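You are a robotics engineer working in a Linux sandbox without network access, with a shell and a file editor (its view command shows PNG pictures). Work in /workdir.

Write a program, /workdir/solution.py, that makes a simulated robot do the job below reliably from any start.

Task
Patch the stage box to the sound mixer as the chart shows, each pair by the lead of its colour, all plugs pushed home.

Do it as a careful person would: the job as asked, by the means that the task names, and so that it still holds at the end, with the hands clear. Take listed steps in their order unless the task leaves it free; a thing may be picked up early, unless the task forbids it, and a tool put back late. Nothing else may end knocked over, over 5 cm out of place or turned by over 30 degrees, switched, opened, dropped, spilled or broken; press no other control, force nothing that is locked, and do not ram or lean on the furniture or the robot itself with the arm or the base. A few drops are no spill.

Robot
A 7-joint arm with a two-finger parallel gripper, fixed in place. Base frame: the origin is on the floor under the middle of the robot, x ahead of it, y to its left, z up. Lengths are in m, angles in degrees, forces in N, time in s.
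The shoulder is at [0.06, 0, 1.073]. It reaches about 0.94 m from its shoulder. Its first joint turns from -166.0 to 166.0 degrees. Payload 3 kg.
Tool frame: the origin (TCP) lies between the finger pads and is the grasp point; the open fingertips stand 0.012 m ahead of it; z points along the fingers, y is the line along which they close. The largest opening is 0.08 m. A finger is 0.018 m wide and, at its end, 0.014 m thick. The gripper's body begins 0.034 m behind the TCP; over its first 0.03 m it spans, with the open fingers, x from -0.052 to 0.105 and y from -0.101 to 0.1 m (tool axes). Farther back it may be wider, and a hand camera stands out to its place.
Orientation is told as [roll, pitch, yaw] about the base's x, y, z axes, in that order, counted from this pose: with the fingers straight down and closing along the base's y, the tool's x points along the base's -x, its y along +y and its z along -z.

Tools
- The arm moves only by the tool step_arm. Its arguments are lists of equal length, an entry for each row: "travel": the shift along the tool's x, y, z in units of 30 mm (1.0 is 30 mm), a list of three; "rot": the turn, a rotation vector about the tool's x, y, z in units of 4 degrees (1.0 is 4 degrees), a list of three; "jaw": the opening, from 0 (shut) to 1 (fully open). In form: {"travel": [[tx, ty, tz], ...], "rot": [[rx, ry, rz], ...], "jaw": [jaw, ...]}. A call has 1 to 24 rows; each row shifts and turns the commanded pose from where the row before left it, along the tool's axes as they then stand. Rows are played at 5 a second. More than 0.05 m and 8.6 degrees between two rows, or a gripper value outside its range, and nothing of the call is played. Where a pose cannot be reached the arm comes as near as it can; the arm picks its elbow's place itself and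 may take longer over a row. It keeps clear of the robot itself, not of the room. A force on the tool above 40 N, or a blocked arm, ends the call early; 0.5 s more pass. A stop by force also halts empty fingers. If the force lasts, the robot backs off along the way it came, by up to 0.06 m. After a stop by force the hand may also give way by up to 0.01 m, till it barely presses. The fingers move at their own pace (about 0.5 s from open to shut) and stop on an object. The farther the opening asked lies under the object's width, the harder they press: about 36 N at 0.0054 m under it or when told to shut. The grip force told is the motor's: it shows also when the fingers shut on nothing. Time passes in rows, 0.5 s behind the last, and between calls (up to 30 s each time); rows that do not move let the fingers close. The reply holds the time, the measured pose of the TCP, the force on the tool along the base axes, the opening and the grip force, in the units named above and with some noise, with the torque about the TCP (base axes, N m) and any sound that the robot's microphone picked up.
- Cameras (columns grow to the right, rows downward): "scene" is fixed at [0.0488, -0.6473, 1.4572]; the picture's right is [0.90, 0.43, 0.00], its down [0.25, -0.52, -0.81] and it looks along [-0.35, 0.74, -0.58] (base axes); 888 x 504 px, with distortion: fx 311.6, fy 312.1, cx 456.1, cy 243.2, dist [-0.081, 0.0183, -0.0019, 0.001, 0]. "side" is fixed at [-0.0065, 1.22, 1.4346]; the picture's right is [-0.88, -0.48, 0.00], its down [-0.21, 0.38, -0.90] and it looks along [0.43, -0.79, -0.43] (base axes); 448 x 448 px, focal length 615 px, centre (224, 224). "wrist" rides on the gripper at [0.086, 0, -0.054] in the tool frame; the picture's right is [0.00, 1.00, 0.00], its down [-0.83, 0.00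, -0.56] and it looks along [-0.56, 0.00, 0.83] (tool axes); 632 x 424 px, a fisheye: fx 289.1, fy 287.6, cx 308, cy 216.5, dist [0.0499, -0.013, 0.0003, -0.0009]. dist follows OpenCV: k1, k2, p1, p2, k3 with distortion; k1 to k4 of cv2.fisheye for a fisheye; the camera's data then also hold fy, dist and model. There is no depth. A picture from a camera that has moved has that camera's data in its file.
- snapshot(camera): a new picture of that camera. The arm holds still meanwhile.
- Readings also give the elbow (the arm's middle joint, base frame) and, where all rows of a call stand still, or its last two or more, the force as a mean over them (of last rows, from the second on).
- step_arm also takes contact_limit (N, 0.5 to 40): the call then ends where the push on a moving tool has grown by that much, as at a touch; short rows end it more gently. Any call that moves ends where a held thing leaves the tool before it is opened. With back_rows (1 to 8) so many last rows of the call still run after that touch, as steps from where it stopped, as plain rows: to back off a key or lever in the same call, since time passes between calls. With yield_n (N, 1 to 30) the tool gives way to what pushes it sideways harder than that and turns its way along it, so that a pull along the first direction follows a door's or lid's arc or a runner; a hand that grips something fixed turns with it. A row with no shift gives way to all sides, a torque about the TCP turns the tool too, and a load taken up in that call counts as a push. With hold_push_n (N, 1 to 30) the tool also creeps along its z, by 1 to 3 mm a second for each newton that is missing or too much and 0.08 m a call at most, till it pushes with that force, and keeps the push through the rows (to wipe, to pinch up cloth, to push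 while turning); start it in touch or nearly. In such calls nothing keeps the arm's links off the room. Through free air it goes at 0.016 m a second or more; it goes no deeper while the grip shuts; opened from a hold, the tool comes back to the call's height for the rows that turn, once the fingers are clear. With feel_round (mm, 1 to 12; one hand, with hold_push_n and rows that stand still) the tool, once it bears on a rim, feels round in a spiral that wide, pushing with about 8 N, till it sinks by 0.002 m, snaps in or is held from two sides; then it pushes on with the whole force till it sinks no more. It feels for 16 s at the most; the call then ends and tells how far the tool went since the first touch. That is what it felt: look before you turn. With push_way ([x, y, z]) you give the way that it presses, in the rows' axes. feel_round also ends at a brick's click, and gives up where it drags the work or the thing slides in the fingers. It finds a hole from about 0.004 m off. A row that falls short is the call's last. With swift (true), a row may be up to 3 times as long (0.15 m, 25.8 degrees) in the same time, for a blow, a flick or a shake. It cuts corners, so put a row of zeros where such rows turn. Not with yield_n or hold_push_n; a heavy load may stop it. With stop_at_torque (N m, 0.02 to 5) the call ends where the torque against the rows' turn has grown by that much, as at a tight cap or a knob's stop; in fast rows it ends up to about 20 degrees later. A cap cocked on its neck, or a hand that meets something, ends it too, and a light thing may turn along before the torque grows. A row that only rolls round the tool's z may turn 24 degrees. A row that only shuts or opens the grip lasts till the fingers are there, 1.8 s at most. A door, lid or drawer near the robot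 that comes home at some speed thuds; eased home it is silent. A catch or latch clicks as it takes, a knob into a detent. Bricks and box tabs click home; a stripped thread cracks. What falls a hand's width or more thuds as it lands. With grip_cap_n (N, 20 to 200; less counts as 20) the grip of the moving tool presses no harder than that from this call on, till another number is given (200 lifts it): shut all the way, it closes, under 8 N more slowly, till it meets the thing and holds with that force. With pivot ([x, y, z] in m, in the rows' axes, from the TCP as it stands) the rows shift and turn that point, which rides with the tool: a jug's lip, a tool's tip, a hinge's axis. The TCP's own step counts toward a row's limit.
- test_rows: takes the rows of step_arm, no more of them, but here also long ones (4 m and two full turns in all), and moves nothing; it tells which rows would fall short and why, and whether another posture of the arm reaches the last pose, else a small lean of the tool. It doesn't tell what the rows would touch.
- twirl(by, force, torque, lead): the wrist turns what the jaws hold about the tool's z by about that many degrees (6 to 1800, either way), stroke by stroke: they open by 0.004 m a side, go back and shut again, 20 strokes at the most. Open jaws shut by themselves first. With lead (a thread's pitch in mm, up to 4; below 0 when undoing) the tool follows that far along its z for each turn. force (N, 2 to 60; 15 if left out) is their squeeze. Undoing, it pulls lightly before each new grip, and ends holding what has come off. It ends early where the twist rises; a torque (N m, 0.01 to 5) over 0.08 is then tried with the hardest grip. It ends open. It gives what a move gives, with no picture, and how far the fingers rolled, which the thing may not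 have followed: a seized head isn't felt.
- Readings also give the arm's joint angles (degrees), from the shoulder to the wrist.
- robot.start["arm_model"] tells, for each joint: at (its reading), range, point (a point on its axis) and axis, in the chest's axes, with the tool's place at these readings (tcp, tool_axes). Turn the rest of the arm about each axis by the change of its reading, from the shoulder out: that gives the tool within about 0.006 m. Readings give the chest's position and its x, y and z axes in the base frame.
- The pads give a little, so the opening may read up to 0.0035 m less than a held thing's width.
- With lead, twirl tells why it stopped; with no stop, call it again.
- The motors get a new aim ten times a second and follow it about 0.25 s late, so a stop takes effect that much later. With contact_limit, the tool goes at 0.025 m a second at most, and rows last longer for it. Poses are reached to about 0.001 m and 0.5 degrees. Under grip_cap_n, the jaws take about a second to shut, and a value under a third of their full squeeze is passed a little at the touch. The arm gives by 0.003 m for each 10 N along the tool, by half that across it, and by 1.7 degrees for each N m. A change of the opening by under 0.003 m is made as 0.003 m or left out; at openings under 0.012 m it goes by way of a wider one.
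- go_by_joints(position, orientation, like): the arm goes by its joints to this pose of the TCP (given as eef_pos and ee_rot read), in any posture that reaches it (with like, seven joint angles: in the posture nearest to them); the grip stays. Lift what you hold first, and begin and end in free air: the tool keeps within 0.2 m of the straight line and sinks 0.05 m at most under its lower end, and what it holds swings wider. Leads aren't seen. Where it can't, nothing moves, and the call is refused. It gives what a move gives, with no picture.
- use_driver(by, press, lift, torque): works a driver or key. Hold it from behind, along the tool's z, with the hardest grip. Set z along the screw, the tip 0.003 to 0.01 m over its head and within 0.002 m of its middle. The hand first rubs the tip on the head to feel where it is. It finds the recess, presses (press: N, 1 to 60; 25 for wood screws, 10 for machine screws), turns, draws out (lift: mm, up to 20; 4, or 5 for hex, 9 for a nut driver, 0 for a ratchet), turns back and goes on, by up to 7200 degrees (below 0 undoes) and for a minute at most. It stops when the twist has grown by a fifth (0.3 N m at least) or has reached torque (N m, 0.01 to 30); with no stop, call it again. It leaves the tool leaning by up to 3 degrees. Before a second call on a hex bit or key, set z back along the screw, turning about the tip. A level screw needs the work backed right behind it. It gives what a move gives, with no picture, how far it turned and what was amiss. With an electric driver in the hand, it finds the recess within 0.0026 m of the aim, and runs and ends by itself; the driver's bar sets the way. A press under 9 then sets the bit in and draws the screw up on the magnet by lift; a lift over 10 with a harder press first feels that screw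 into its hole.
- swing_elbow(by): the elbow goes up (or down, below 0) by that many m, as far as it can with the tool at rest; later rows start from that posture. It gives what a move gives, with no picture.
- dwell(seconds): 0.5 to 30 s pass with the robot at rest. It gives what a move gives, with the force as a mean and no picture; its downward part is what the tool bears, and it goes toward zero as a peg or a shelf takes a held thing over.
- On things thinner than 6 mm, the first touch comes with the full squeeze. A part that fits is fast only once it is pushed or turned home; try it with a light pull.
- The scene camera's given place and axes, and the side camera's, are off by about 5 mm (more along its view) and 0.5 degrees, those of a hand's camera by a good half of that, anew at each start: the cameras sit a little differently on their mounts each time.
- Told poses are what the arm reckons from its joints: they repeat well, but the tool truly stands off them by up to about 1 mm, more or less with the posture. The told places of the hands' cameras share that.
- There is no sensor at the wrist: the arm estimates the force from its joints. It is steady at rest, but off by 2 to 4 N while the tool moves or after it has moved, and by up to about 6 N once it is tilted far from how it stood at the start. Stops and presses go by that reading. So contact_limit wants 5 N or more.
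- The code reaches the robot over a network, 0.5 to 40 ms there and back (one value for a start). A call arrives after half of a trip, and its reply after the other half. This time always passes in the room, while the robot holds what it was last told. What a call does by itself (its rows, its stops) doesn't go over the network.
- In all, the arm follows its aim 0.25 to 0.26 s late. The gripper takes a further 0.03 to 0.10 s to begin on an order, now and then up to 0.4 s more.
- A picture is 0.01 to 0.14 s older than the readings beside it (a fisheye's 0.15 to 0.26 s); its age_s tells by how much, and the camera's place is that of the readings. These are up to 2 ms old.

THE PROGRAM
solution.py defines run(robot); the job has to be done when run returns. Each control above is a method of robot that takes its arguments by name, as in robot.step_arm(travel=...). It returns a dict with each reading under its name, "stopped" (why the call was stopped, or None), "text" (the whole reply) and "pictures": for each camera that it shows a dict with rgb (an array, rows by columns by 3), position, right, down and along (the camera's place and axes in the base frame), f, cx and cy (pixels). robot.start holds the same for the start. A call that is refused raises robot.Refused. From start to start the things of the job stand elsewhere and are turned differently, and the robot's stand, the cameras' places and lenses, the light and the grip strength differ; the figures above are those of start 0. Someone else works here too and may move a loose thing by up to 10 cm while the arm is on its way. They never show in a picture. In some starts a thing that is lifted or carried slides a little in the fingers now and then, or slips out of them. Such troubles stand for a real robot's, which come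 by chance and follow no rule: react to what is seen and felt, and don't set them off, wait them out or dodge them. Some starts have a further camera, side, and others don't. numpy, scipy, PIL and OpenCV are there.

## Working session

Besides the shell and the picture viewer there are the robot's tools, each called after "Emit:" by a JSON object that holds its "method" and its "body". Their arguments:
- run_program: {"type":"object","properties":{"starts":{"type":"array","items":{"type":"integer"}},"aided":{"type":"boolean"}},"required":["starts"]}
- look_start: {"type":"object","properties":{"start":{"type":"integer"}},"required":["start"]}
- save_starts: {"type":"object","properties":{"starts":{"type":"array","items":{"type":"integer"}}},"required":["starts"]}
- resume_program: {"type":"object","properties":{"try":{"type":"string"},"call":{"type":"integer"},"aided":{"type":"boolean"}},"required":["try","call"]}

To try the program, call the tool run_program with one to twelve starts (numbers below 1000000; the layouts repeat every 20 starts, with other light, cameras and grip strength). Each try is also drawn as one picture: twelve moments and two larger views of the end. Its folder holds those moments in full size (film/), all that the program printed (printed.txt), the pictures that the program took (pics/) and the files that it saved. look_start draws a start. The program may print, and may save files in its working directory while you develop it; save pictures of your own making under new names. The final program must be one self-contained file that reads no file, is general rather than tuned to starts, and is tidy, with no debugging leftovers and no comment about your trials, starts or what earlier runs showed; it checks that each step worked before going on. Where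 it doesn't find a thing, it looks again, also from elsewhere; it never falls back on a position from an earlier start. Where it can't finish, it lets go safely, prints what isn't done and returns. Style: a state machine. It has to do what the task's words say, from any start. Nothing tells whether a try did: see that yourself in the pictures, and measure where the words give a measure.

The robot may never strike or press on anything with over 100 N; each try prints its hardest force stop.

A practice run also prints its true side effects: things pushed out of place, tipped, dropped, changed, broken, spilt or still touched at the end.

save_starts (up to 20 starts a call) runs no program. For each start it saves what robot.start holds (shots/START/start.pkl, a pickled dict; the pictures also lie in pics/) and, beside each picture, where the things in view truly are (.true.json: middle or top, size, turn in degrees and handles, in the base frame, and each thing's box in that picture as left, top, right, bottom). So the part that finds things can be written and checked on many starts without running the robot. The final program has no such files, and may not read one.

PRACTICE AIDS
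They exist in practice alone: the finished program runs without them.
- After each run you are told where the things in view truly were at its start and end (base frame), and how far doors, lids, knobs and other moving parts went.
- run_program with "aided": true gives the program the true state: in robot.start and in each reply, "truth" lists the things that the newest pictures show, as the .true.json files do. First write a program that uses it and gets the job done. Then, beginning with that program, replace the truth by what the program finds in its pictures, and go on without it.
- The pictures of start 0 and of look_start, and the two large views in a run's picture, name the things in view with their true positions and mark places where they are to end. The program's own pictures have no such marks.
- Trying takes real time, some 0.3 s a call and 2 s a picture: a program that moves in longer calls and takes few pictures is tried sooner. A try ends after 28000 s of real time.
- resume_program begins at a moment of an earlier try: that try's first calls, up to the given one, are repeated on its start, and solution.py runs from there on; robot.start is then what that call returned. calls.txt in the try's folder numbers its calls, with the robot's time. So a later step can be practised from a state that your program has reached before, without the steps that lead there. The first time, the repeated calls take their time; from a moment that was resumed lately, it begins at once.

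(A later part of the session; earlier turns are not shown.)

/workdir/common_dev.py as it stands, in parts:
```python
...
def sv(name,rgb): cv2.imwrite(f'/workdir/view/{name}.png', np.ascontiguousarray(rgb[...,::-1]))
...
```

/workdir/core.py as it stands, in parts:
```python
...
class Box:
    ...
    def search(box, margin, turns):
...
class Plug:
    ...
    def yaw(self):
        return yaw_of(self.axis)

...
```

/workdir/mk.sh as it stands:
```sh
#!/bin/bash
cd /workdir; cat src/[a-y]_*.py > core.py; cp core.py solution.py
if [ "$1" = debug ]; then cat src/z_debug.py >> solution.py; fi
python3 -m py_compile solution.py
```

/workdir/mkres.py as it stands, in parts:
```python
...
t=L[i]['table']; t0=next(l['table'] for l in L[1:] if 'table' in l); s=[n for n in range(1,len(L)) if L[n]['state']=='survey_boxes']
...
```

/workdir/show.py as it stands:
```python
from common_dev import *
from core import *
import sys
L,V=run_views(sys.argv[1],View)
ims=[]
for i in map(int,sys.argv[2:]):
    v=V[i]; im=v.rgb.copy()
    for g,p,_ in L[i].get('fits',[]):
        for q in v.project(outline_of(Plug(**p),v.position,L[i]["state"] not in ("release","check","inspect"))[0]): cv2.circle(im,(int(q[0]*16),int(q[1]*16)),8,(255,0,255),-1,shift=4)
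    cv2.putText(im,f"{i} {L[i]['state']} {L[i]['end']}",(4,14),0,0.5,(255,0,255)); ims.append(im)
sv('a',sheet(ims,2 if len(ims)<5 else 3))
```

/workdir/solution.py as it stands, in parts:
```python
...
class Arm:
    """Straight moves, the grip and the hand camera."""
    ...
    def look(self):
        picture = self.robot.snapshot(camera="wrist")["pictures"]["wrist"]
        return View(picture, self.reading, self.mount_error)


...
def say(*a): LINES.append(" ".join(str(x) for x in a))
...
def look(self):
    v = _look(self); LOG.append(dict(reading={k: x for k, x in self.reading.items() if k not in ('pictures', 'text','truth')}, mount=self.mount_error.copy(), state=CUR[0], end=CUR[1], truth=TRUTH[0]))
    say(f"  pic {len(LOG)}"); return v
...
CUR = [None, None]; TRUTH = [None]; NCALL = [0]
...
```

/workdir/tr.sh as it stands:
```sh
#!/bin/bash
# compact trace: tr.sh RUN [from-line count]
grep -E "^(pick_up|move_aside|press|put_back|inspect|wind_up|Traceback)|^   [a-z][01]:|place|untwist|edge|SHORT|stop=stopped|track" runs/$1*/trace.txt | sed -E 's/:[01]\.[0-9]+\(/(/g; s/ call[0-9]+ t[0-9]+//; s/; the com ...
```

Emit:
{"method": "run_program", "body": {"starts": [47,53,54,55], "aided": true}}

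```text
start 47: the program ran to its end; ended at 935 s after 718 calls; force stops 0; side effects: none; picture: runs/025_start47/film.png
truly, at the start (base frame, m): red lead middle [0.4, 0.561, 0.744]; red plug middle [0.243, 0.804, 0.747], turned -147.0 degrees; red plug middle [0.528, 0.304, 0.747], turned -1.0 degrees; yellow lead middle [0.385, 0.346, 0.743]; yellow plug middle [0.174, 0.545, 0.747], turned -135.0 degrees; yellow plug middle [0.597, 0.148, 0.747], turned 49.0 degrees; green lead middle [0.419, 0.518, 0.744]; green plug middle [0.201, 0.708, 0.747], turned -133.0 degrees; green plug middle [0.636, 0.326, 0.747], turned 48.0 degrees; blue lead middle [0.528, 0.376, 0.743]; blue plug middle [0.315, 0.56, 0.749], turned 125.0 degrees; blue plug middle [0.757, 0.202, 0.747], turned 54.0 degrees; white lead middle [0.481, 0.416, 0.744]; white plug middle [0.26, 0.589, 0.748], turned 75.0 degrees; white plug middle [0.682, 0.209, 0.747], turned -132.0 degrees; orange lead middle [0.352, 0.468, 0.743]
truly, at the end (base frame, m): red lead middle [0.366, 0.519, 0.758]; red plug middle [0.342, 0.729, 0.78], turned 130.0 degrees; red plug middle [0.581, 0.467, 0.78], turned 132.0 degrees; yellow lead middle [0.356, 0.504, 0.759]; yellow plug middle [0.367, 0.698, 0.78], turned -36.0 degrees; yellow plug middle [0.556, 0.498, 0.78], turned 152.0 degrees; green lead middle [0.417, 0.459, 0.76]; green plug middle [0.393, 0.668, 0.78], turned 130.0 degrees; green plug middle [0.632, 0.406, 0.78], turned 130.0 degrees; blue lead middle [0.444, 0.422, 0.757]; blue plug middle [0.419, 0.637, 0.78], turned -24.0 degrees; blue plug middle [0.658, 0.375, 0.78], turned -52.0 degrees; white lead middle [0.416, 0.425, 0.758]; white plug middle [0.445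, 0.607, 0.78], turned -49.0 degrees; white plug middle [0.607, 0.436, 0.78], turned -51.0 degrees; orange lead middle [0.471, 0.373, 0.759]
All leads are plugged in as the chart shows.
dry0 y1 dro1 moo0 o0 w0 mor1 r1 b0 mog1 w1 g1 g0 y0! puy0 y0 mob1 mob1 b1 o1 mor0 r0 | pics 125 calls 718 cpu 45

start 53: the program ran to its end; ended at 804 s after 639 calls; force stops 0; side effects: none; picture: runs/025_start53/film.png
truly, at the start (base frame, m): red lead middle [0.287, 0.576, 0.743]; red plug middle [0.074, 0.773, 0.747], turned -133.0 degrees; red plug middle [0.502, 0.381, 0.747], turned 49.0 degrees; yellow lead middle [0.438, 0.378, 0.745]; yellow plug middle [0.203, 0.54, 0.747], turned 46.0 degrees; yellow plug middle [0.661, 0.2, 0.747], turned -139.0 degrees; green lead middle [0.338, 0.591, 0.745]; green plug middle [0.146, 0.805, 0.747], turned -132.0 degrees; green plug middle [0.481, 0.342, 0.747], turned 18.0 degrees; blue lead middle [0.392, 0.418, 0.743]; blue plug middle [0.2, 0.634, 0.747], turned 47.0 degrees; blue plug middle [0.585, 0.201, 0.747], turned -140.0 degrees; white lead middle [0.483, 0.469, 0.743]; white plug middle [0.263, 0.658, 0.747], turned 50.0 degrees; white plug middle [0.704, 0.281, 0.747], turned 123.0 degrees; orange lead middle [0.295, 0.471, 0.743]
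truly, at the end (base frame, m): red lead middle [0.278, 0.601, 0.757]; red plug middle [0.269, 0.799, 0.78], turned -45.0 degrees; red plug middle [0.5, 0.553, 0.78], turned 147.0 degrees; yellow lead middle [0.276, 0.586, 0.758]; yellow plug middle [0.297, 0.771, 0.78], turned 132.0 degrees; yellow plug middle [0.476, 0.586, 0.78], turned 126.0 degrees; green lead middle [0.328, 0.566, 0.765]; green plug middle [0.325, 0.742, 0.78], turned -48.0 degrees; green plug middle [0.546, 0.488, 0.78], turned -53.0 degrees; blue lead middle [0.364, 0.493, 0.759]; blue plug middle [0.353, 0.713, 0.78], turned 101.0 degrees; blue plug middle [0.569, 0.456, 0.78], turned -61.0 degrees; white lead middle [0.387, 0.481, 0.756]; white plug middle [0.38, 0.684, 0.78], turned 12.0 degrees; white plug middle [0.523, 0.521, 0.78], turned -55.0 degrees; orange lead middle [0.398, 0.442, 0.758]
All leads are plugged in as the chart shows.
dro1 o0 dry0 y1 r1 mow0 w0 b0 w1 g1 mog0 g0 y0 b1 o1 r0 prr0 | pics 110 calls 639 cpu 37

start 54: the program ran to its end; ended at 834 s after 635 calls; force stops 1, the hardest at 40 N; side effects: none; picture: runs/025_start54/film.png
truly, at the start (base frame, m): red lead middle [0.321, 0.435, 0.744]; red plug middle [0.112, 0.63, 0.747], turned -140.0 degrees; red plug middle [0.573, 0.303, 0.747], turned -11.0 degrees; yellow lead middle [0.265, 0.326, 0.743]; yellow plug middle [0.062, 0.533, 0.747], turned -137.0 degrees; yellow plug middle [0.47, 0.121, 0.747], turned 47.0 degrees; green lead middle [0.376, 0.466, 0.743]; green plug middle [0.168, 0.668, 0.747], turned -134.0 degrees; green plug middle [0.586, 0.266, 0.747], turned 48.0 degrees; blue lead middle [0.401, 0.315, 0.743]; blue plug middle [0.197, 0.52, 0.747], turned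 49.0 degrees; blue plug middle [0.615, 0.118, 0.747], turned -136.0 degrees; white lead middle [0.423, 0.356, 0.743]; white plug middle [0.207, 0.549, 0.747], turned 52.0 degrees; white plug middle [0.638, 0.161, 0.747], turned -139.0 degrees; orange lead middle [0.311, 0.356, 0.743]
truly, at the end (base frame, m): red lead middle [0.287, 0.433, 0.757]; red plug middle [0.247, 0.645, 0.78], turned 137.0 degrees; red plug middle [0.487, 0.416, 0.78], turned -48.0 degrees; yellow lead middle [0.268, 0.426, 0.758]; yellow plug middle [0.277, 0.618, 0.78], turned -33.0 degrees; yellow plug middle [0.459, 0.445, 0.78], turned 147.0 degrees; green lead middle [0.341, 0.388, 0.756]; green plug middle [0.307, 0.592, 0.78], turned 115.0 degrees; green plug middle [0.543, 0.359, 0.78], turned -47.0 degrees; blue lead middle [0.365, 0.349, 0.757]; blue plug middle [0.337, 0.565, 0.78], turned 131.0 degrees; blue plug middle [0.571, 0.33, 0.78], turned -48.0 degrees; white lead middle [0.403, 0.352, 0.755]; white plug middle [0.367, 0.539, 0.78], turned -38.0 degrees; white plug middle [0.515, 0.388, 0.78], turned -44.0 degrees; orange lead middle [0.399, 0.306, 0.758]
All leads are plugged in as the chart shows.
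dry0 y1 dro1 moo0 o0 mow0 w0 b0 g0 mor1 y0 r0 mor1 mog1 r1 w1 g1 b1 o1 | pics 110 calls 635 cpu 41

start 55: the program ran to its end; ended at 2377 s after 1668 calls; force stops 0; side effects: none; picture: runs/025_start55/film.png
truly, at the start (base frame, m): red lead middle [0.383, 0.578, 0.744]; red plug middle [0.211, 0.811, 0.747], turned -144.0 degrees; red plug middle [0.588, 0.376, 0.747], turned 52.0 degrees; yellow lead middle [0.415, 0.315, 0.743]; yellow plug middle [0.215, 0.526, 0.747], turned -138.0 degrees; yellow plug middle [0.615, 0.106, 0.747], turned 46.0 degrees; green lead middle [0.38, 0.586, 0.743]; green plug middle [0.165, 0.78, 0.747], turned -133.0 degrees; green plug middle [0.61, 0.411, 0.747], turned 58.0 degrees; blue lead middle [0.411, 0.428, 0.743]; blue plug middle [0.198, 0.625, 0.747], turned 78.0 degrees; blue plug middle [0.594, 0.206, 0.747], turned -154.0 degrees; white lead middle [0.506, 0.387, 0.743]; white plug middle [0.321, 0.61, 0.747], turned -140.0 degrees; white plug middle [0.693, 0.167, 0.747], turned 37.0 degrees; orange lead middle [0.333, 0.435, 0.743]
truly, at the end (base frame, m): red lead middle [0.486, 0.588, 0.771]; red plug middle [0.296, 0.719, 0.78], turned 139.0 degrees; red plug middle [0.76, 0.531, 0.78], turned 46.0 degrees; yellow lead middle [0.517, 0.59, 0.784]; yellow plug middle [0.326, 0.692, 0.78], turned -17.0 degrees; yellow plug middle [0.789, 0.559, 0.78], turned -143.0 degrees; green lead middle [0.414, 0.495, 0.756]; green plug middle [0.355, 0.665, 0.78], turned 121.0 degrees; green plug middle [0.598, 0.342, 0.747], turned 131.0 degrees; blue lead middle [0.403, 0.408, 0.751]; blue plug middle [0.385, 0.638, 0.78], turned -45.0 degrees; blue plug middle [0.623, 0.3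, 0.747], turned -74.0 degrees; white lead middle [0.529, 0.527, 0.778]; white plug middle [0.414, 0.611, 0.78], turned -41.0 degrees; white plug middle [0.732, 0.503, 0.78], turned -136.0 degrees; orange lead middle [0.458, 0.336, 0.752]
Not done: the blue lead is not home in the mixer.
Not done: the green lead is not home in the mixer.
Not done: the orange lead is not home in the mixer.
Not done: the red lead is not home in the mixer.
Not done: the white lead is not home in the mixer.
Not done: the yellow lead is not home in the mixer.
dry0 y1 dro1 o0 mow0 w0 mor1 r1 b0 mog1 mog1 mog1 w1 g0 y0 mog1 mob1 mog1 b1 pub1 mog1 b1 r0 o1 puo1 o1 moo1 o1 moo1 mog1 mog1 moo1 g1 o1 moo1 o1 moo1 o1 moo1 moo1 mow1 mow1 mow1 mow1 mow1 mow1 mow1 mow1 mow1 mow1 mow1 | pics 363 calls 1668 cpu 305
```

View /workdir/runs/025_start55/film.png

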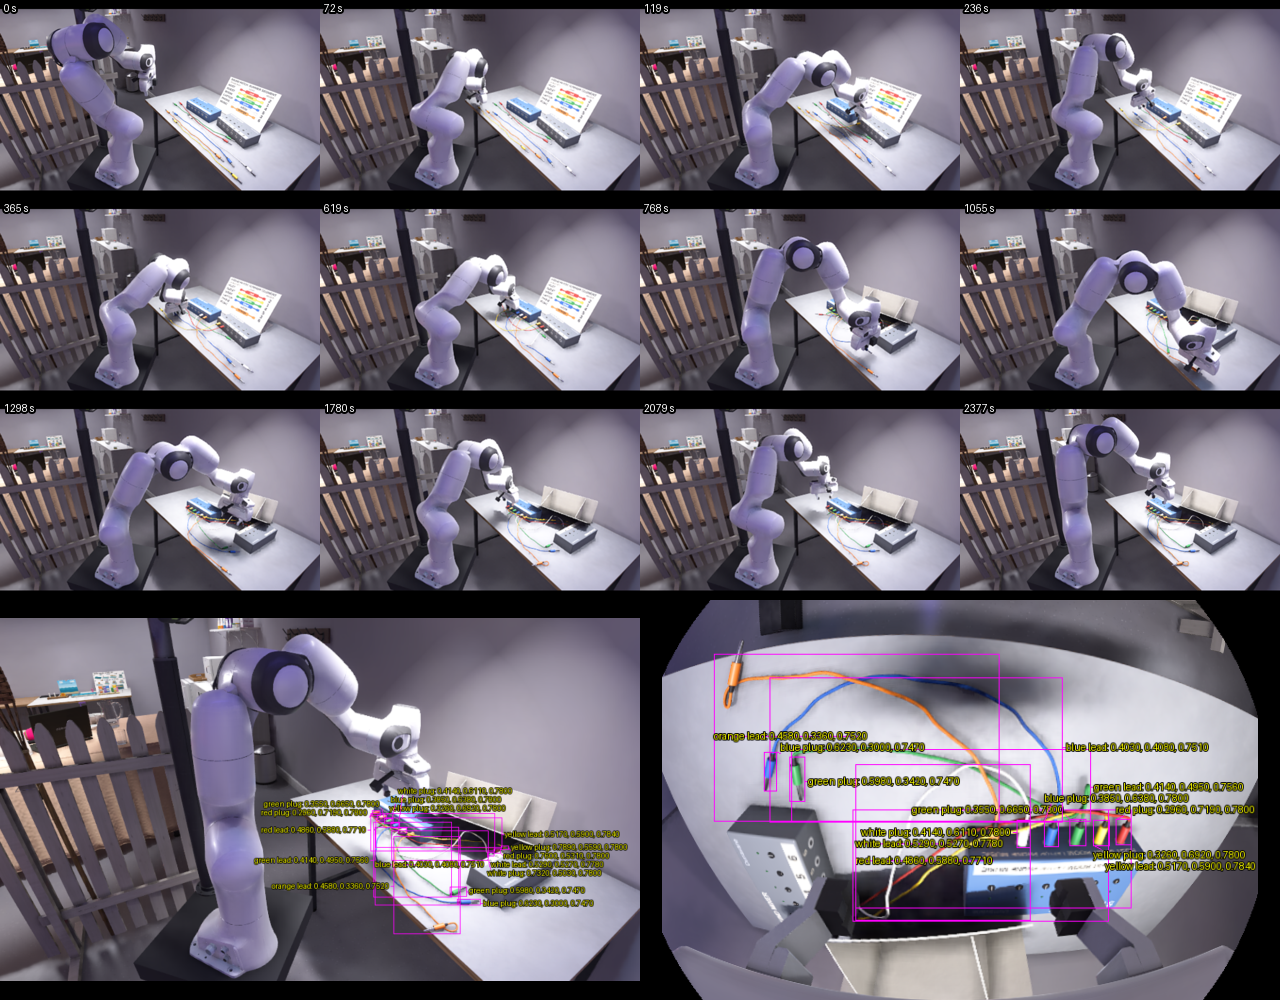

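```bash
cd /workdir && ./tr.sh 025_start55 200 | head -90
```

```text
   edge 252.0 45.06213127387849
   r1(182,61,-87) r0(-372,-8,73) o1(242,205,-90) o0(-318,169,86) y0(-175,200,86) y1(384,242,-96) g0(-385,43,87) g1(175,22,-79) b0(-255,137,92) b1(302,181,-108) w0(-152,68,84) w1(402,143,-103)
move_aside ('yellow', 0)
  place ('yellow', 0) True grasp op0.044 yaw-7 lean-0 roll0 room43.0 -> ([-412.6, 195.3], -5) 0.4s
   r1(182,61,-83) r0(-372,-8,73) o1(242,205,-90) o0(-318,170,86) y1(145,228,-91) y0(-416,195,88) g0(-385,43,88) g1(175,22,-81) b1(301,181,-108) b0(-256,137,89) w0(-155,67,82) w1(401,144,-100)
pick_up ('yellow', 1)
   r1(182,61,-83) r0(-373,-8,74) o1(243,205,-92) o0(-318,169,86) y0(-416,196,88) g0(-385,43,88) g1(174,23,-79) b1(302,181,-107) b0(-255,137,88) w0(-153,65,81) w1(402,143,-101)
move_aside ('orange', 1)
  place ('orange', 1) True grasp op0.044 yaw-4 lean-0 roll0 room17.0 -> ([386.6, 232.2], -5) 0.3s
   r1(181,61,-83) r0(-374,-8,74) o0(-168,167,86) o1(389,231,-96) y0(-409,197,91) g0(-384,43,87) g1(174,22,-80) b1(301,180,-108) b0(-256,137,88) w0(-153,65,80) w1(401,145,-99)
pick_up ('orange', 0)
  untwist [19.5, 12.5, 51.7, 120.7, -8.1, 50.0, -58.5] [65.9, 7.9, 3.8, 120.7, 4.1, 49.9, -67.1] 2.1 None
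   r1(182,61,-87) r0(-372,-8,73) o1(392,233,-97) y0(-373,199,87) g0(-385,42,87) g1(174,22,-79) b1(302,181,-108) b0(-255,137,92) w0(-153,67,84) w1(401,144,-100)
move_aside ('white', 0)
  place ('white', 0) False grasp op0.044 yaw-8 lean-0 roll0 room10.0 -> ([-155.6, 163.7], 2) 0.1s
   r1(182,62,-88) r0(-373,-8,76) o1(392,233,-98) y0(-373,199,87) g0(-385,43,90) g1(174,22,-78) b1(302,181,-108) b0(-255,136,92) w1(401,145,-98) w0(-156,164,95)
pick_up ('white', 0)
   r1(182,60,-88) r0(-373,-9,73) o1(392,233,-97) y0(-373,199,86) g0(-385,43,90) g1(174,22,-79) b1(302,181,-108) b0(-254,137,87) w1(389,144,-96)
move_aside ('red', 1)
  place ('red', 1) False grasp op0.044 yaw4 lean10 roll0 room8.2 -> ([148.9, 172.4], -13) 0.1s
   r1(148,170,-103) r0(-381,-11,75) o1(391,234,-97) y0(-373,199,87) g0(-385,44,88) g1(175,25,-79) b1(302,181,-108) b0(-254,138,88) w1(388,144,-94)
pick_up ('red', 1)
  untwist [110.9, 9.6, -73.4, 127.0, 6.8, 50.5, 88.6] [48.2, 2.9, -9.6, 126.9, -4.5, 50.5, 96.7] 2.6 None
  {'contact_limit': 9} F[-1.3, 0.6, 2.5] op0.0275 rot[0.0, -4.0, -57.5] heard=None stop=stopped in row 10: the force on the tool changed by as much as was asked
   r0(-370,-9,77) o1(391,234,-94) y0(-372,199,86) g0(-386,44,88) g1(175,25,-79) b1(302,181,-102) b0(-255,138,83) w1(382,144,-88)
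pick_up ('blue', 0)
   r0(-370,-9,76) o1(392,233,-96) y0(-372,199,86) g0(-384,44,87) g1(175,25,-79) b1(293,180,-102) w1(381,143,-88)
move_aside ('green', 1)
  place ('green', 1) False grasp op0.044 yaw177 lean-29 roll-6 room5.4 -> ([181.7, 134.3], 168) 0.1s
   r0(-371,-9,77) o1(392,233,-96) y0(-373,198,87) g0(-386,44,87) g1(174,20,-83) b1(293,179,-102) w1(381,143,-88)
move_aside ('green', 1)
  place ('green', 1) False grasp op0.044 yaw173 lean-29 roll-6 room2.3 -> ([181.4, 134.3], 165) 0.1s
   r0(-371,-9,76) o1(391,233,-97) y0(-373,199,86) g0(-391,44,84) g1(168,14,-91) b1(292,179,-102) w1(380,143,-88)
move_aside ('green', 1)
  place ('green', 1) False grasp op0.044 yaw167 lean-20 roll-4 room2.6 -> ([191.8, 190.0], 158) 0.1s
  {'grip_cap_n': 20} F[1.1, 2.4, -0.1] op0.0 rot[-3.3, 19.9, -145.1] heard=None stop=stopped in row 1: the held thing left the tool
   r0(-372,-9,70) o1(392,233,-97) y0(-372,198,86) g0(-397,45,80) g1(158,10,-97) b1(292,180,-100) w1(382,144,-88)
pick_up ('white', 1)
  {'contact_limit': 15} F[1.3, 2.4, -1.6] op0.0128 rot[0.0, -4.2, 36.8] heard=None stop=stopped in row 8: the force on the tool changed by as much as was asked
  track [[-0.4, -0.9], [-0.4, -0.9]]
   r0(-372,-9,71) o1(383,232,-93) y0(-373,198,88) g0(-397,45,80) g1(157,10,-99) b1(293,180,-90)
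pick_up ('green', 0)
   r0(-372,-10,66) o1(383,233,-90) y0(-373,199,86) g1(145,35,-97) b1(291,180,-92)
pick_up ('yellow', 0)
  track [[-0.4, -1.4], [-0.4, -0.9]]
  track [[0.4, 0.8], [0.4, 0.8]]
   r0(-372,-9,68) o1(383,233,-92) g1(145,35,-99) b1(291,180,-90)
move_aside ('green', 1)
  place ('green', 1) False grasp op0.044 yaw-176 lean-10 roll2 room-0.9 -> ([179.4, 151.9], 171) 0.2s
  untwist [-5.6, 27.9, 50.5, 106.4, -28.5, 47.9, -174.5] [33.6, 18.9, 6.5, 107.6, -2.5, 43.6, -191.0] 1.9 None
  {'contact_limit': 7} F[-1.8, 0.6, -1.8] op0.0294 rot[1.6, 9.9, -141.1] heard=None stop=stopped in row 4: the force on the tool changed by as much as was asked
  track [[46.9, 121.7], [38.9, 65.7]]
   r0(-331,7,65) o1(369,233,-84) g1(183,148,-102) b1(291,180,-86)
move_aside ('blue', 1)
  place ('blue', 1) False grasp op0.044 yaw3 lean-0 roll0 room34.3 -> ([267.8, 205.9], -6) 0.2s
   r0(-331,7,66) o1(350,235,-87) g1(182,147,-97) b1(271,206,-90)
move_aside ('green', 1)
  place ('green', 1) False grasp op0.044 yaw13 lean22 roll-9 room1.7 -> ([203.4, 236.4], -5) 1.4s
  track None
  track [[1.3, 0.7], [1.3, -2.4]]
   r0(-231,106,136) o1(350,238,-86) b1(271,206,-90)
pick_up ('blue', 1)
  untwist [77.7, 3.5, -53.3, 128.4, -0.9, 47.8, 67.0] [28.2, 2.1, -3.5, 128.4, -4.8, 47.9, 69.8] 2.2 None
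put_back ('blue', 1)
  track None
   r0(-231,107,136) o1(351,235,-88) g1(180,151,-145) b1(274,206,-82)
move_aside ('green', 1)
  place ('green', 1) False grasp op0.027 yaw27 lean10 roll0 room2.1 -> ([208.5, 228.5], 70) 0.2s
  track None
   r0(-241,114,120) o1(348,236,-85) g1(200,223,-123) b1(276,195,-77)
pick_up ('blue', 1)
  track None
  track None
   r0(-242,115,121) o1(348,237,-81) g1(189,231,-116) b1(271,111,-38)
pick_up ('red', 0)
  untwist [20.7, 40.8, 65.3, 98.8, -35.9, 66.1, -73.3] [70.7, 21.6, 3.4, 100.5, 3.3, 58.6, -97.1] 2.5 None
  {'contact_limit': 12} F[5.8, -2.2, -1.1] op0.0128 rot[0.0, -3.9, 47.6] heard=None stop=stopped in row 10: the force on the tool changed by as much as was asked
  {'hold_push_n': 10, 'feel_round': 4, 'push_way': [-0.9976598348813285, 0.007000055843137879, 0.06801362424362521]} F[1.4, 0.3, -3.5] op0.0128 rot[0.9, -1.8, 48.0] heard=None stop=stopped in row 3: i
  track [[-0.5, -1.9], [-0.5, 1.1]]
  track None
   o1(348,237,-80) g1(183,225,-124) b1(270,111,-40)
pick_up ('orange', 1)
  untwist [84.0, 9.4, -69.4, 126.8, 8.1, 47.4, 41.6] [24.6, 3.6, -8.9, 126.7, -3.1, 47.4, 49.4] 2.5 None
put_back ('orange', 1)
  track None
   o1(348,237,-80) g1(171,238,-144) b1(270,111,-33)
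pick_up ('orange', 1)
  track None
  track None
   o1(357,171,-52) g1(182,225,-132) b1(270,109,-38)
```

```bash
cd /workdir && n=$(grep -n "yaw-176" runs/025_start55/trace.txt | cut -d: -f1); sed -n "$((n-8)),$((n+22))p" runs/025_start55/trace.txt | cut -c1-240; ls runs/025_start55/film
```

```text
  pic 84
  track [[0.4, 0.8], [0.4, 0.8]]
   r0:0.84(-372,-9,68) o1:0.95(383,233,-92) g1:0.84(145,35,-99) b1:1.00(291,180,-90)
choose  call492 t649
move_aside ('green', 1) call492 t649
  pic 85
  fit green d[-0.7, -0.2, 0.0] yaw-5.9 slope0.0 z0.7471 s0.92
  fit green d[-0.6, -0.3, 0.0] yaw-6.3 slope0.6 z0.7472 s0.91
  place ('green', 1) False grasp op0.044 yaw-176 lean-10 roll2 room-0.9 -> ([179.4, 151.9], 171) 0.2s
  untwist [-5.6, 27.9, 50.5, 106.4, -28.5, 47.9, -174.5] [33.6, 18.9, 6.5, 107.6, -2.5, 43.6, -191.0] 1.9 None
  descend True miss[0.5, -0.0, -0.5] F[1.0, 0.2, 0.1]
  call505 t672 {'grip_cap_n': 20} F[1.1, 0.4, 3.1] op0.0294 rot[2.0, 10.1, -127.6] heard=None stop=None 
  call507 t678 {'contact_limit': 7} F[-1.8, 0.6, -1.8] op0.0294 rot[1.6, 9.9, -141.1] heard=None stop=stopped in row 4: the force on the tool changed by as much as was asked; the commanded pose now lies on the row's line, as far along as th
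let_go ('green', 1) call507 t678
scan  call509 t681
  pic 86
  track [[46.9, 121.7], [38.9, 65.7]]
  pic 87
   r0:0.94(-331,7,65) o1:0.96(369,233,-84) g1:0.74(183,148,-102) b1:1.00(291,180,-86)
choose  call516 t694
move_aside ('blue', 1) call516 t694
  pic 88
  fit blue d[0.4, -0.2, -0.0] yaw4.6 slope0.0 z0.7471 s0.95
  fit blue d[0.4, 0.3, -0.6] yaw3.4 slope1.5 z0.7466 s0.95
  place ('blue', 1) False grasp op0.044 yaw3 lean-0 roll0 room34.3 -> ([267.8, 205.9], -6) 0.2s
  descend True miss[-0.3, 0.2, 0.1] F[0.7, 1.5, 1.0]
  call523 t706 {'grip_cap_n': 20} F[0.5, 0.9, 0.0] op0.0292 rot[-0.2, -0.3, 50.8] heard=None stop=None 
let_go ('blue', 1) call525 t711
scan  call527 t714
  pic 89
  pic 90
00_0s.png
01_72s.png
02_119s.png
03_236s.png
04_365s.png
05_619s.png
06_768s.png
07_1055s.png
08_1298s.png
09_1780s.png
10_2079s.png
11_2377s.png
```

```bash
cd /workdir && python3 show.py 025_start55 84 85 86 87 88 89; sed -n 488,530p runs/025_start55/calls.txt | cut -c1-200
```

```text
488 644.8 s step_arm
489 644.8 s snapshot
490 648.7 s step_arm
491 649.4 s step_arm
492 649.4 s snapshot
493 652.5 s step_arm
494 653.8 s step_arm
495 653.8 s snapshot
496 655.5 s step_arm
497 660.8 s step_arm
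498 661.5 s step_arm
499 662.9 s step_arm
500 664.8 s go_by_joints
501 666.1 s step_arm
502 667.4 s step_arm
503 668.5 s step_arm
504 670.9 s step_arm
505 672.4 s step_arm
506 676.7 s step_arm
507 678.0 s step_arm
508 679.3 s step_arm
509 680.8 s step_arm
510 682.1 s step_arm
511 687.3 s step_arm
512 688.0 s step_arm
513 688.0 s snapshot
514 692.8 s step_arm
515 693.5 s step_arm
516 693.5 s snapshot
517 698.2 s step_arm
518 699.5 s step_arm
519 699.5 s snapshot
520 701.0 s step_arm
521 702.1 s step_arm
522 704.4 s step_arm
523 706.3 s step_arm
524 709.6 s step_arm
525 711.4 s step_arm
526 712.7 s step_arm
527 714.2 s step_arm
528 715.5 s step_arm
529 717.7 s step_arm
530 719.2 s step_arm
```

View /workdir/view/a.png

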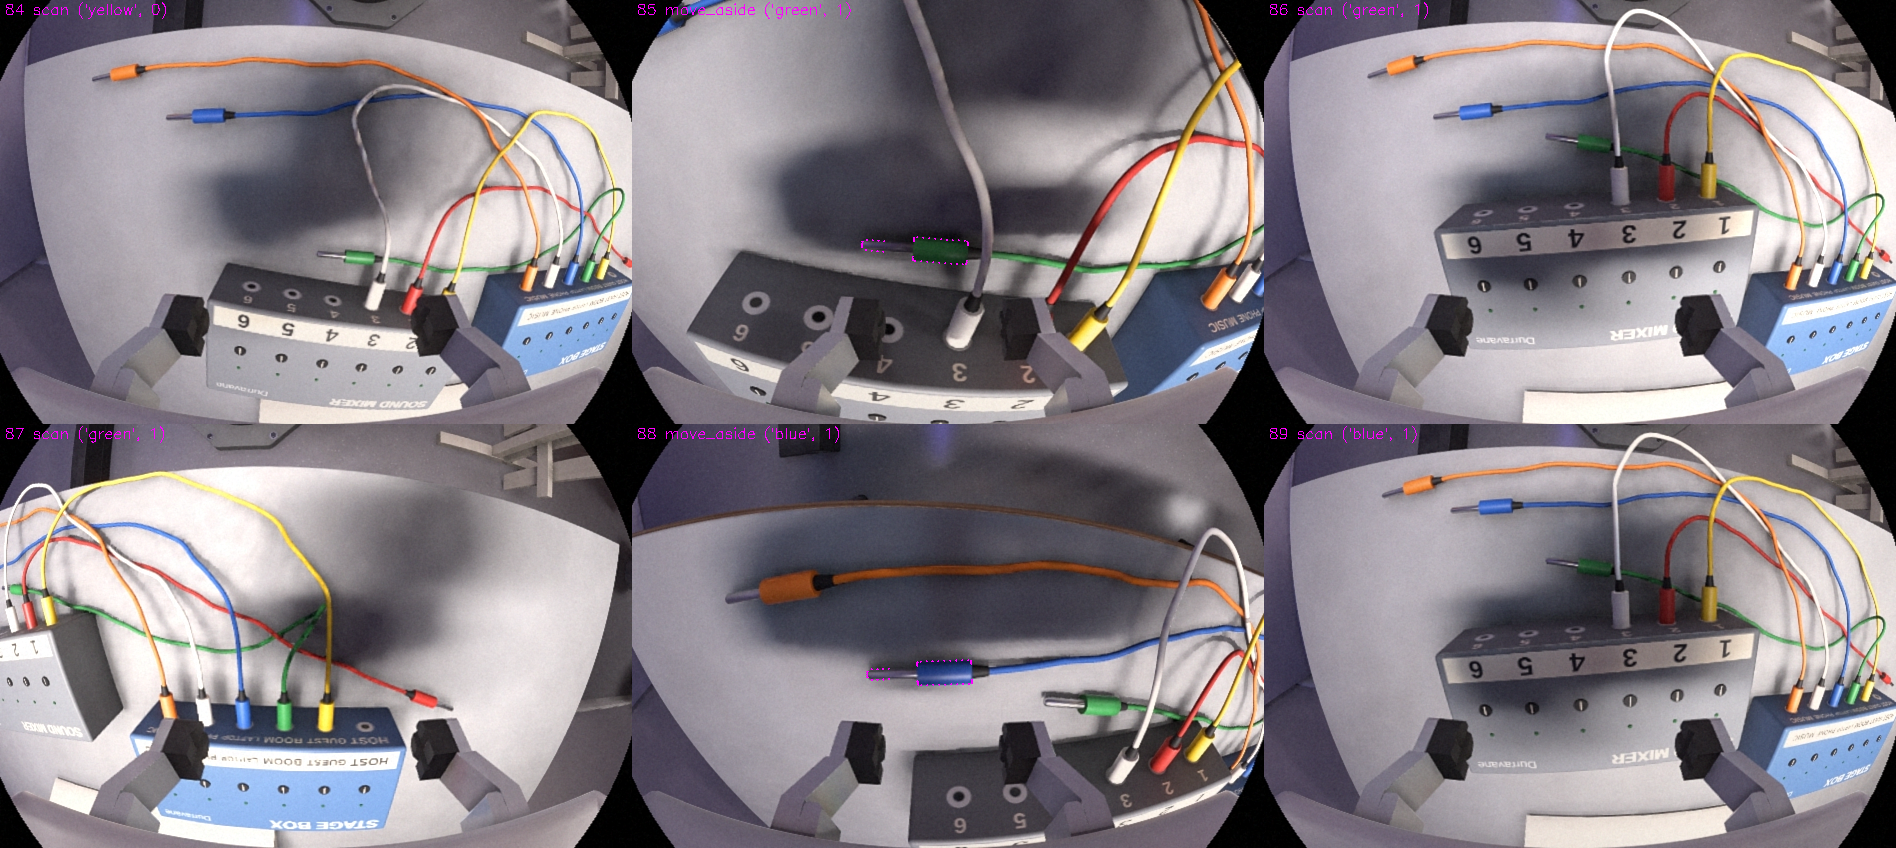

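```bash
cd /workdir && n=$(grep -n "yaw13 lean22" runs/025_start55/trace.txt | cut -d: -f1); sed -n "$((n-6)),$((n+14))p" runs/025_start55/trace.txt | cut -c1-240; python3 show.py 025_start55 91 92 93 94; python3 -c "
from common_dev import *
import cv2
a=[cv2.imread('runs/025_start55/film/'+f)[...,::-1] for f in ('05_619s.png','06_768s.png')]
print(a[0].shape); sv('b',np.hstack([cv2.resize(x[100:400,400:800],None,fx=2,fy=2) for x in a]))"
```

```text
   r0:0.94(-331,7,66) o1:0.97(350,235,-87) g1:0.76(182,147,-97) b1:1.00(271,206,-90)
choose  call534 t723
move_aside ('green', 1) call534 t723
  pic 91
  fit green d[1.6, -0.5, -0.0] yaw-1.3 slope-0.0 z0.7471 s0.90
  fit green d[1.5, -0.3, -0.2] yaw-0.9 slope-0.4 z0.7469 s0.89
  place ('green', 1) False grasp op0.044 yaw13 lean22 roll-9 room1.7 -> ([203.4, 236.4], -5) 1.4s
  descend True miss[-0.9, -0.4, 0.0] F[0.1, -0.2, -0.4]
  call541 t738 {'grip_cap_n': 20} F[0.9, 1.4, 0.3] op0.0 rot[-9.1, -22.2, 61.5] heard=None stop=None 
let_go ('green', 1) call541 t738
  call543 t741 {} F[-2.5, -2.2, -12.4] op0.0262 rot[-8.9, -21.9, 61.4] heard=None stop=None 
scan  call543 t741
  call544 t742 {} F[-1.7, 0.3, -8.1] op0.0262 rot[-8.9, -22.1, 61.3] heard=None stop=None 
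  call545 t744 {} F[-3.4, -1.1, -8.7] op0.08 rot[-1.1, 15.4, 48.3] heard=None stop=None 
  call546 t745 {} F[-3.4, -0.5, -9.1] op0.08 rot[-1.1, 15.4, 48.3] heard=None stop=None 
  pic 92
  track None
  pic 93
  track [[1.3, 0.7], [1.3, -2.4]]
   r0:1.00(-231,106,136) o1:0.97(350,238,-86) b1:1.00(271,206,-90)
choose  call550 t750
(400, 640, 3)
```

View /workdir/view/a.png

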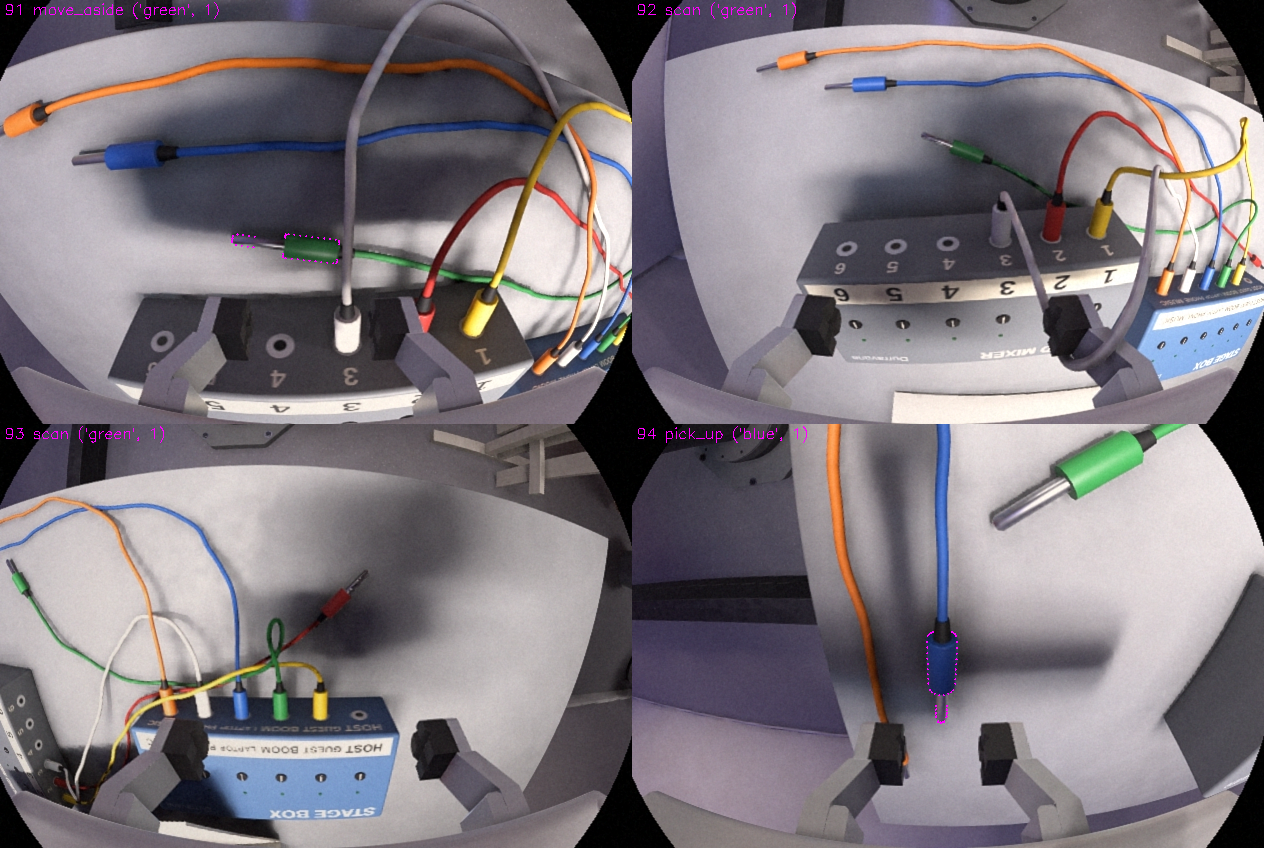

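View /workdir/view/b.png

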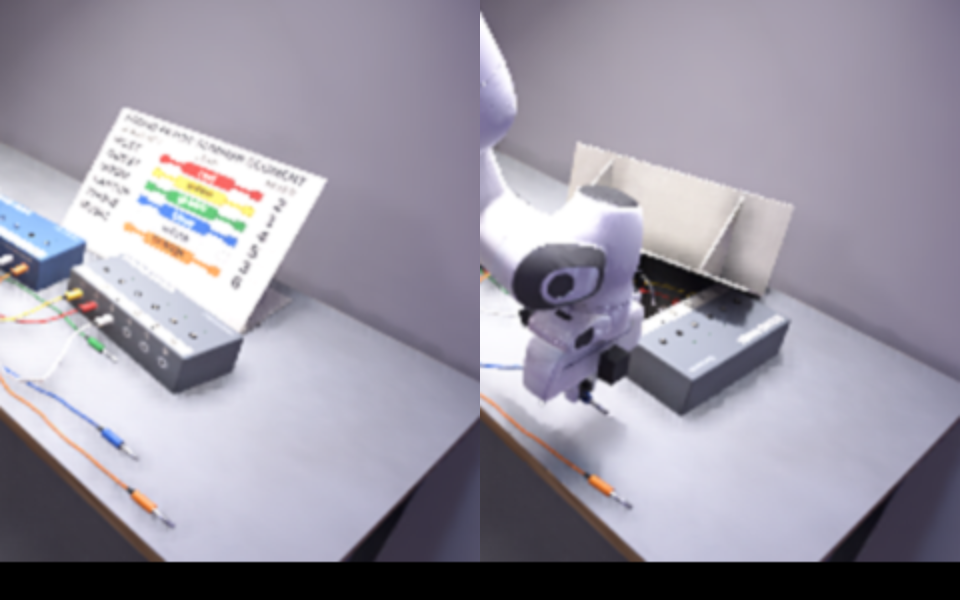

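```bash
cd /workdir
cat > t22.py <<'EOF'
import re,glob,sys,collections
R=[]
for pre in sys.argv[1:]:
  for f in sorted(glob.glob(f'runs/{pre}*/trace.txt')):
    L=open(f).read().split('\n'); 
    for i,l in enumerate(L):
        m=re.match(r"  place \('(\w+)', (\d)\) (\w+) grasp op([\d.]+) yaw(-?\d+) lean(-?\d+)(?: roll(-?\d+))? room(\S+) -> \(",l)
        if m:
            k=i+1; seg=[]
            while k<len(L) and not L[k].startswith('scan'): seg.append(L[k]); k+=1
            g=[re.search(r'op([\d.]+)',s)[1] for s in seg if 'grip_cap_n' in s]
            d=[s for s in seg if 'descend' in s]
            left=any('left the tool' in s for s in seg)
            R.append((float(m[4]),abs(int(m[6])),f.split('/')[1][:12],m[1][0]+m[2],m[3],m[5],m[6],m[7],m[8],g[0] if g else None,left,d[0][10:60] if d else ''))
C=collections.Counter()
for r in R:
    ok=r[9] and abs(float(r[9])-(0.0293 if r[0]>0.04 else 0.0125))<0.003 and not r[10]
    C[r[0],round(r[1]/5)*5,r[4],bool(ok)]+=1
    if not ok or r[1]>12: print('ok ' if ok else 'BAD',*r[2:])
for k in sorted(C): print(k,C[k])
EOF
python3 t22.py 012 013 014 022 024 025_start47 025_start53 025_start54 | cut -c1-150; python3 t22.py 025_start55 | head -8
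```

```text
ok  012_start0 o1 True -29 24 None 4.3 0.0129 False 
ok  012_start0 w0 False -2 18 None 2.8 0.0291 False 
ok  012_start0 g1 False 8 24 None 4.0 0.0291 False 
ok  012_start0 g0 False -12 24 None 4.1 0.029 False 
BAD 012_start2 o1 True -12 0 None 43.0 0.0292 True 
ok  012_start2 g1 False -3 18 None 6.8 0.0292 False 
ok  012_start2 g0 False 6 24 None 4.0 0.0292 False 
BAD 012_start3 r1 False 2 0 None 23.2 0.0429 False 
ok  012_start3 g1 False 5 18 None 5.3 0.029 False 
BAD 012_start3 g1 False -35 0 None 46.0 0.0 False 
ok  012_start3 g0 False -6 18 None 12.3 0.029 False 
ok  012_start4 g1 False -6 24 None 4.9 0.0291 False 
ok  012_start4 w1 False 7 24 None 4.9 0.0291 False 
ok  012_start4 g0 False -21 18 None 3.8 0.0291 False 
ok  013_start21 w0 False -5 24 None 4.0 0.0291 False 
ok  013_start21 g0 False -14 18 None 9.8 0.0291 False 
BAD 013_start25 y0 True -11 0 None 47.6 0.0 False 
BAD 013_start25 y0 True -16 0 None 43.0 0.0292 True 
ok  013_start25 g1 False -5 18 None 8.0 0.0292 False 
ok  013_start25 g0 False -15 24 None 8.3 0.0292 False 
ok  013_start26 g1 False -8 18 None 11.5 0.0293 False 
ok  013_start26 g0 False -16 24 None 5.5 0.0293 False 
ok  013_start27 o0 False 95 -30 None 2.9 0.0129 False 
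ok  013_start28 g0 False -14 18 None 6.9 0.0292 False 
ok  013_start29 g1 False 6 18 None 4.0 0.0292 False 
ok  013_start30 g1 False 4 18 None 3.9 0.0291 False 
BAD 013_start31 g1 False -5 10 None 12.5 0.0291 True 
ok  013_start31 w1 False 4 24 None 4.4 0.0291 False 
BAD 014_start33 y0 True 22 0 None 43.0 0.0291 True 
BAD 014_start34 r1 False 19 24 None 3.2 0.0 False 
BAD 014_start34 r1 False 13 24 None 2.4 0.0 False 
BAD 014_start34 r1 False 8 24 None 2.9 0.0 False 
BAD 014_start34 r1 False 178 -20 None 4.6 0.0 False 
BAD 014_start34 r1 False 177 -20 None 3.1 0.0 False 
BAD 014_start34 r1 False 177 -20 None 2.7 0.0 False 
BAD 014_start34 r1 False 175 -30 None 2.2 0.0 False 
ok  014_start34 g1 False 5 18 None 3.6 0.0291 False 
ok  014_start34 r1 False 34 24 None 1.6 0.0291 False 
BAD 014_start35 g1 False 179 -30 None 3.3 0.0 False 
BAD 014_start35 g1 False 170 -30 None 2.8 0.0 False 
ok  014_start35 g1 False 172 -30 None -0.3 0.029 False 
ok  014_start35 r0 False -22 18 None 22.8 0.029 False 
ok  014_start36 g0 False -20 18 None 5.6 0.0292 False 
ok  014_start37 g0 False -18 18 None 2.4 0.029 False 
ok  014_start38 o0 False -179 -30 None 2.4 0.0292 False 
BAD 014_start38 w0 False -6 0 None 14.0 0.0292 True 
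ok  014_start38 g0 False 4 18 None 3.2 0.0292 False 
ok  014_start39 w0 False 3 24 None 7.4 0.029 False 
ok  014_start39 w1 False 174 -30 None 5.7 0.029 False 
ok  014_start39 g0 False -11 18 None 6.5 0.029 False 
ok  025_start47 o0 False 94 -30 0 2.3 0.0129 False True miss[-0.3, 0.1, -1.5] F[1.1, -2.0, 7.4]
BAD 025_start47 b1 False 18 -0 0 17.2 0.0291 True True miss[-0.6, 0.3, -0.8] F[-0.2, -2.3, 0.7]
BAD 025_start53 o1 True 4 -0 0 4.0 0.0291 True True miss[0.3, -0.1, -0.9] F[0.7, 0.6, 1.6]
ok  025_start53 g0 False 3 18 -0 23.0 0.0291 False True miss[0.2, -0.4, 0.5] F[-1.0, 0.0, 0.6]
BAD 025_start54 r1 False 22 24 4 2.4 0.0 False True miss[-0.2, 0.3, -0.2] F[0.1, 2.9, -0.3]
BAD 025_start54 r1 False 14 22 9 1.3 0.0 False True miss[0.0, -0.1, 0.4] F[1.8, 1.0, 0.9]
ok  025_start54 g1 False 6 18 0 6.9 0.0292 False True miss[-0.3, -0.2, 0.3] F[0.7, 0.1, -1.9]
(0.027, 25, 'True', True) 1
(0.027, 30, 'False', True) 2
(0.044, 0, 'False', False) 4
(0.044, 0, 'False', True) 45
(0.044, 0, 'True', False) 5
(0.044, 0, 'True', True) 44
(0.044, 10, 'False', False) 1
(0.044, 10, 'False', True) 13
(0.044, 20, 'False', False) 4
(0.044, 20, 'False', True) 19
(0.044, 25, 'False', False) 4
(0.044, 25, 'False', True) 11
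(0.044, 30, 'False', False) 3
(0.044, 30, 'False', True) 3
BAD 025_start55 g1 False 177 -29 -6 5.4 0.0 False True miss[0.1, -0.6, -0.4] F[0.4, 0.2, -1.7]
BAD 025_start55 g1 False 173 -29 -6 2.3 0.0 False True miss[0.2, 0.1, -0.0] F[-0.4, 0.0, 0.1]
BAD 025_start55 g1 False 167 -20 -4 2.6 0.0 True True miss[-0.2, 0.2, 0.2] F[0.2, 1.1, 0.0]
BAD 025_start55 g1 False 13 22 -9 1.7 0.0 False True miss[-0.9, -0.4, 0.0] F[0.1, -0.2, -0.4]
ok  025_start55 o1 False 50 18 0 2.6 0.0292 False True miss[-0.2, -0.5, -0.9] F[-0.1, 0.8, -1.0]
BAD 025_start55 g1 False -43 -0 0 10.5 0.0292 True True miss[-1.3, -0.1, -1.2] F[0.7, -3.1, 4.7]
ok  025_start55 o1 False -127 -20 0 8.2 0.0292 False True miss[0.7, 0.3, -0.2] F[0.1, 0.4, -3.0]
ok  025_start55 o1 False 2 24 -0 1.5 0.0292 False True miss[-0.1, -0.5, -0.3] F[0.6, 0.0, -0.3]
```

```bash
cd /workdir && grep -nE "^(scan|move_aside|pick_up)" runs/025_start55/trace.txt | sed -n 14,26p; n=$(grep -n "yaw177 lean-29" runs/025_start55/trace.txt | cut -d: -f1); sed -n "$((n-5)),$((n+4))p" runs/025_start55/trace.txt | cut -c1-200; grep -n "Box(" runs/025_start55/trace.txt | head -1; grep -nE "^(scan|move_aside|pick_up)" runs/025_start54/trace.txt | grep -B1 "move_aside ('red'"
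```

```text
147:move_aside ('red', 1) call217 t280
155:scan  call228 t298
160:pick_up ('red', 1) call235 t306
185:scan  call267 t349
190:pick_up ('blue', 0) call274 t356
213:scan  call304 t394
218:move_aside ('green', 1) call311 t401
226:scan  call322 t421
231:move_aside ('green', 1) call329 t433
239:scan  call340 t456
244:move_aside ('green', 1) call347 t467
252:scan  call358 t487
257:pick_up ('white', 1) call365 t498
choose  call311 t401
move_aside ('green', 1) call311 t401
  pic 56
  fit green d[-1.4, 0.9, -0.0] yaw-0.8 slope-0.0 z0.7471 s0.91
  fit green d[-1.3, 1.3, -0.6] yaw-1.2 slope0.4 z0.7466 s0.91
  place ('green', 1) False grasp op0.044 yaw177 lean-29 roll-6 room5.4 -> ([181.7, 134.3], 168) 0.1s
  descend True miss[0.1, -0.6, -0.4] F[0.4, 0.2, -1.7]
  call320 t418 {'grip_cap_n': 20} F[1.2, 1.5, -1.4] op0.0 rot[-5.7, 29.7, -135.6] heard=None stop=None 
let_go ('green', 1) call320 t418
scan  call322 t421
13:   [Box(middle=array([0.3702, 0.6535, 0.7801]), yaw=np.float64(47.25107693172704)), Box(middle=array([0.6021, 0.4452, 0.7801]), yaw=np.float64(36.59468511939325))] [-0.8, -0.7, -0.2] [-0.0792  0.0446 -0.0202]
214:scan  call296 t401
219:move_aside ('red', 1) call303 t408
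--
283:scan  call386 t516
288:move_aside ('red', 1) call393 t524
```

```bash
cd /workdir && cat > x_pinch.py <<'EOF'

_grip = Arm.grip
def grip(self, opening, **o):
    if opening == 0 and CUR[0] == 'move_aside':
        self.look()
        for op in (0.040, 0.036, 0.033, 0.030, 0.026):
            _grip(self, op, **o); say('   close', op, self.opening, self.reading['grip_force'], self.reading['wrist_force']); self.look()
            say('   truth', [(t['centre'], t.get('yaw', t.get('turn'))) for t in TRUTH[0] if t['name'] == CUR[1][0] + ' plug'])
    return _grip(self, opening, **o)
Arm.grip = grip
EOF
python3 mkres.py 025_start55 304 "name=='move_aside'" && cat x_pinch.py >> solution.py
```

```text
5 seated
```

Emit:
{"method": "resume_program", "body": {"try": "025_start55", "call": 304, "aided": true}}

```text
start 55: the program ran to its end; ended at 423 s after 27 calls; force stops 0; side effects: pb green b is still touched; picture: runs/026_start55/film.png
truly, at the start (base frame, m): red lead middle [0.383, 0.578, 0.744]; red plug middle [0.211, 0.811, 0.747], turned -144.0 degrees; red plug middle [0.588, 0.376, 0.747], turned 52.0 degrees; yellow lead middle [0.415, 0.315, 0.743]; yellow plug middle [0.215, 0.526, 0.747], turned -138.0 degrees; yellow plug middle [0.615, 0.106, 0.747], turned 46.0 degrees; green lead middle [0.38, 0.586, 0.743]; green plug middle [0.165, 0.78, 0.747], turned -133.0 degrees; green plug middle [0.61, 0.411, 0.747], turned 58.0 degrees; blue lead middle [0.411, 0.428, 0.743]; blue plug middle [0.198, 0.625, 0.747], turned 78.0 degrees; blue plug middle [0.594, 0.206, 0.747], turned -154.0 degrees; white lead middle [0.506, 0.387, 0.743]; white plug middle [0.321, 0.61, 0.747], turned -140.0 degrees; white plug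 middle [0.693, 0.167, 0.747], turned 37.0 degrees; orange lead middle [0.333, 0.435, 0.743]
truly, at the end (base frame, m): red lead middle [0.361, 0.574, 0.751]; red plug middle [0.213, 0.81, 0.747], turned -142.0 degrees; red plug middle [0.563, 0.491, 0.78], turned 127.0 degrees; yellow lead middle [0.289, 0.497, 0.752]; yellow plug middle [0.071, 0.656, 0.747], turned 47.0 degrees; yellow plug middle [0.539, 0.523, 0.78], turned -70.0 degrees; green lead middle [0.379, 0.588, 0.743]; green plug middle [0.163, 0.781, 0.747], turned -136.0 degrees; green plug middle [0.609, 0.413, 0.747], turned 57.0 degrees; blue lead middle [0.405, 0.42, 0.75]; blue plug middle [0.382, 0.636, 0.78], turned -34.0 degrees; blue plug middle [0.589, 0.213, 0.747], turned -144.0 degrees; white lead middle [0.475, 0.379, 0.75]; white plug middle [0.412, 0.609, 0.78], turned -40.0 degrees; white plug middle [0.68, 0.182, 0.747], turned -131.0 degrees; orange lead middle [0.459, 0.334, 0.75]
mog1 | pics 9 calls 27 cpu 2
```

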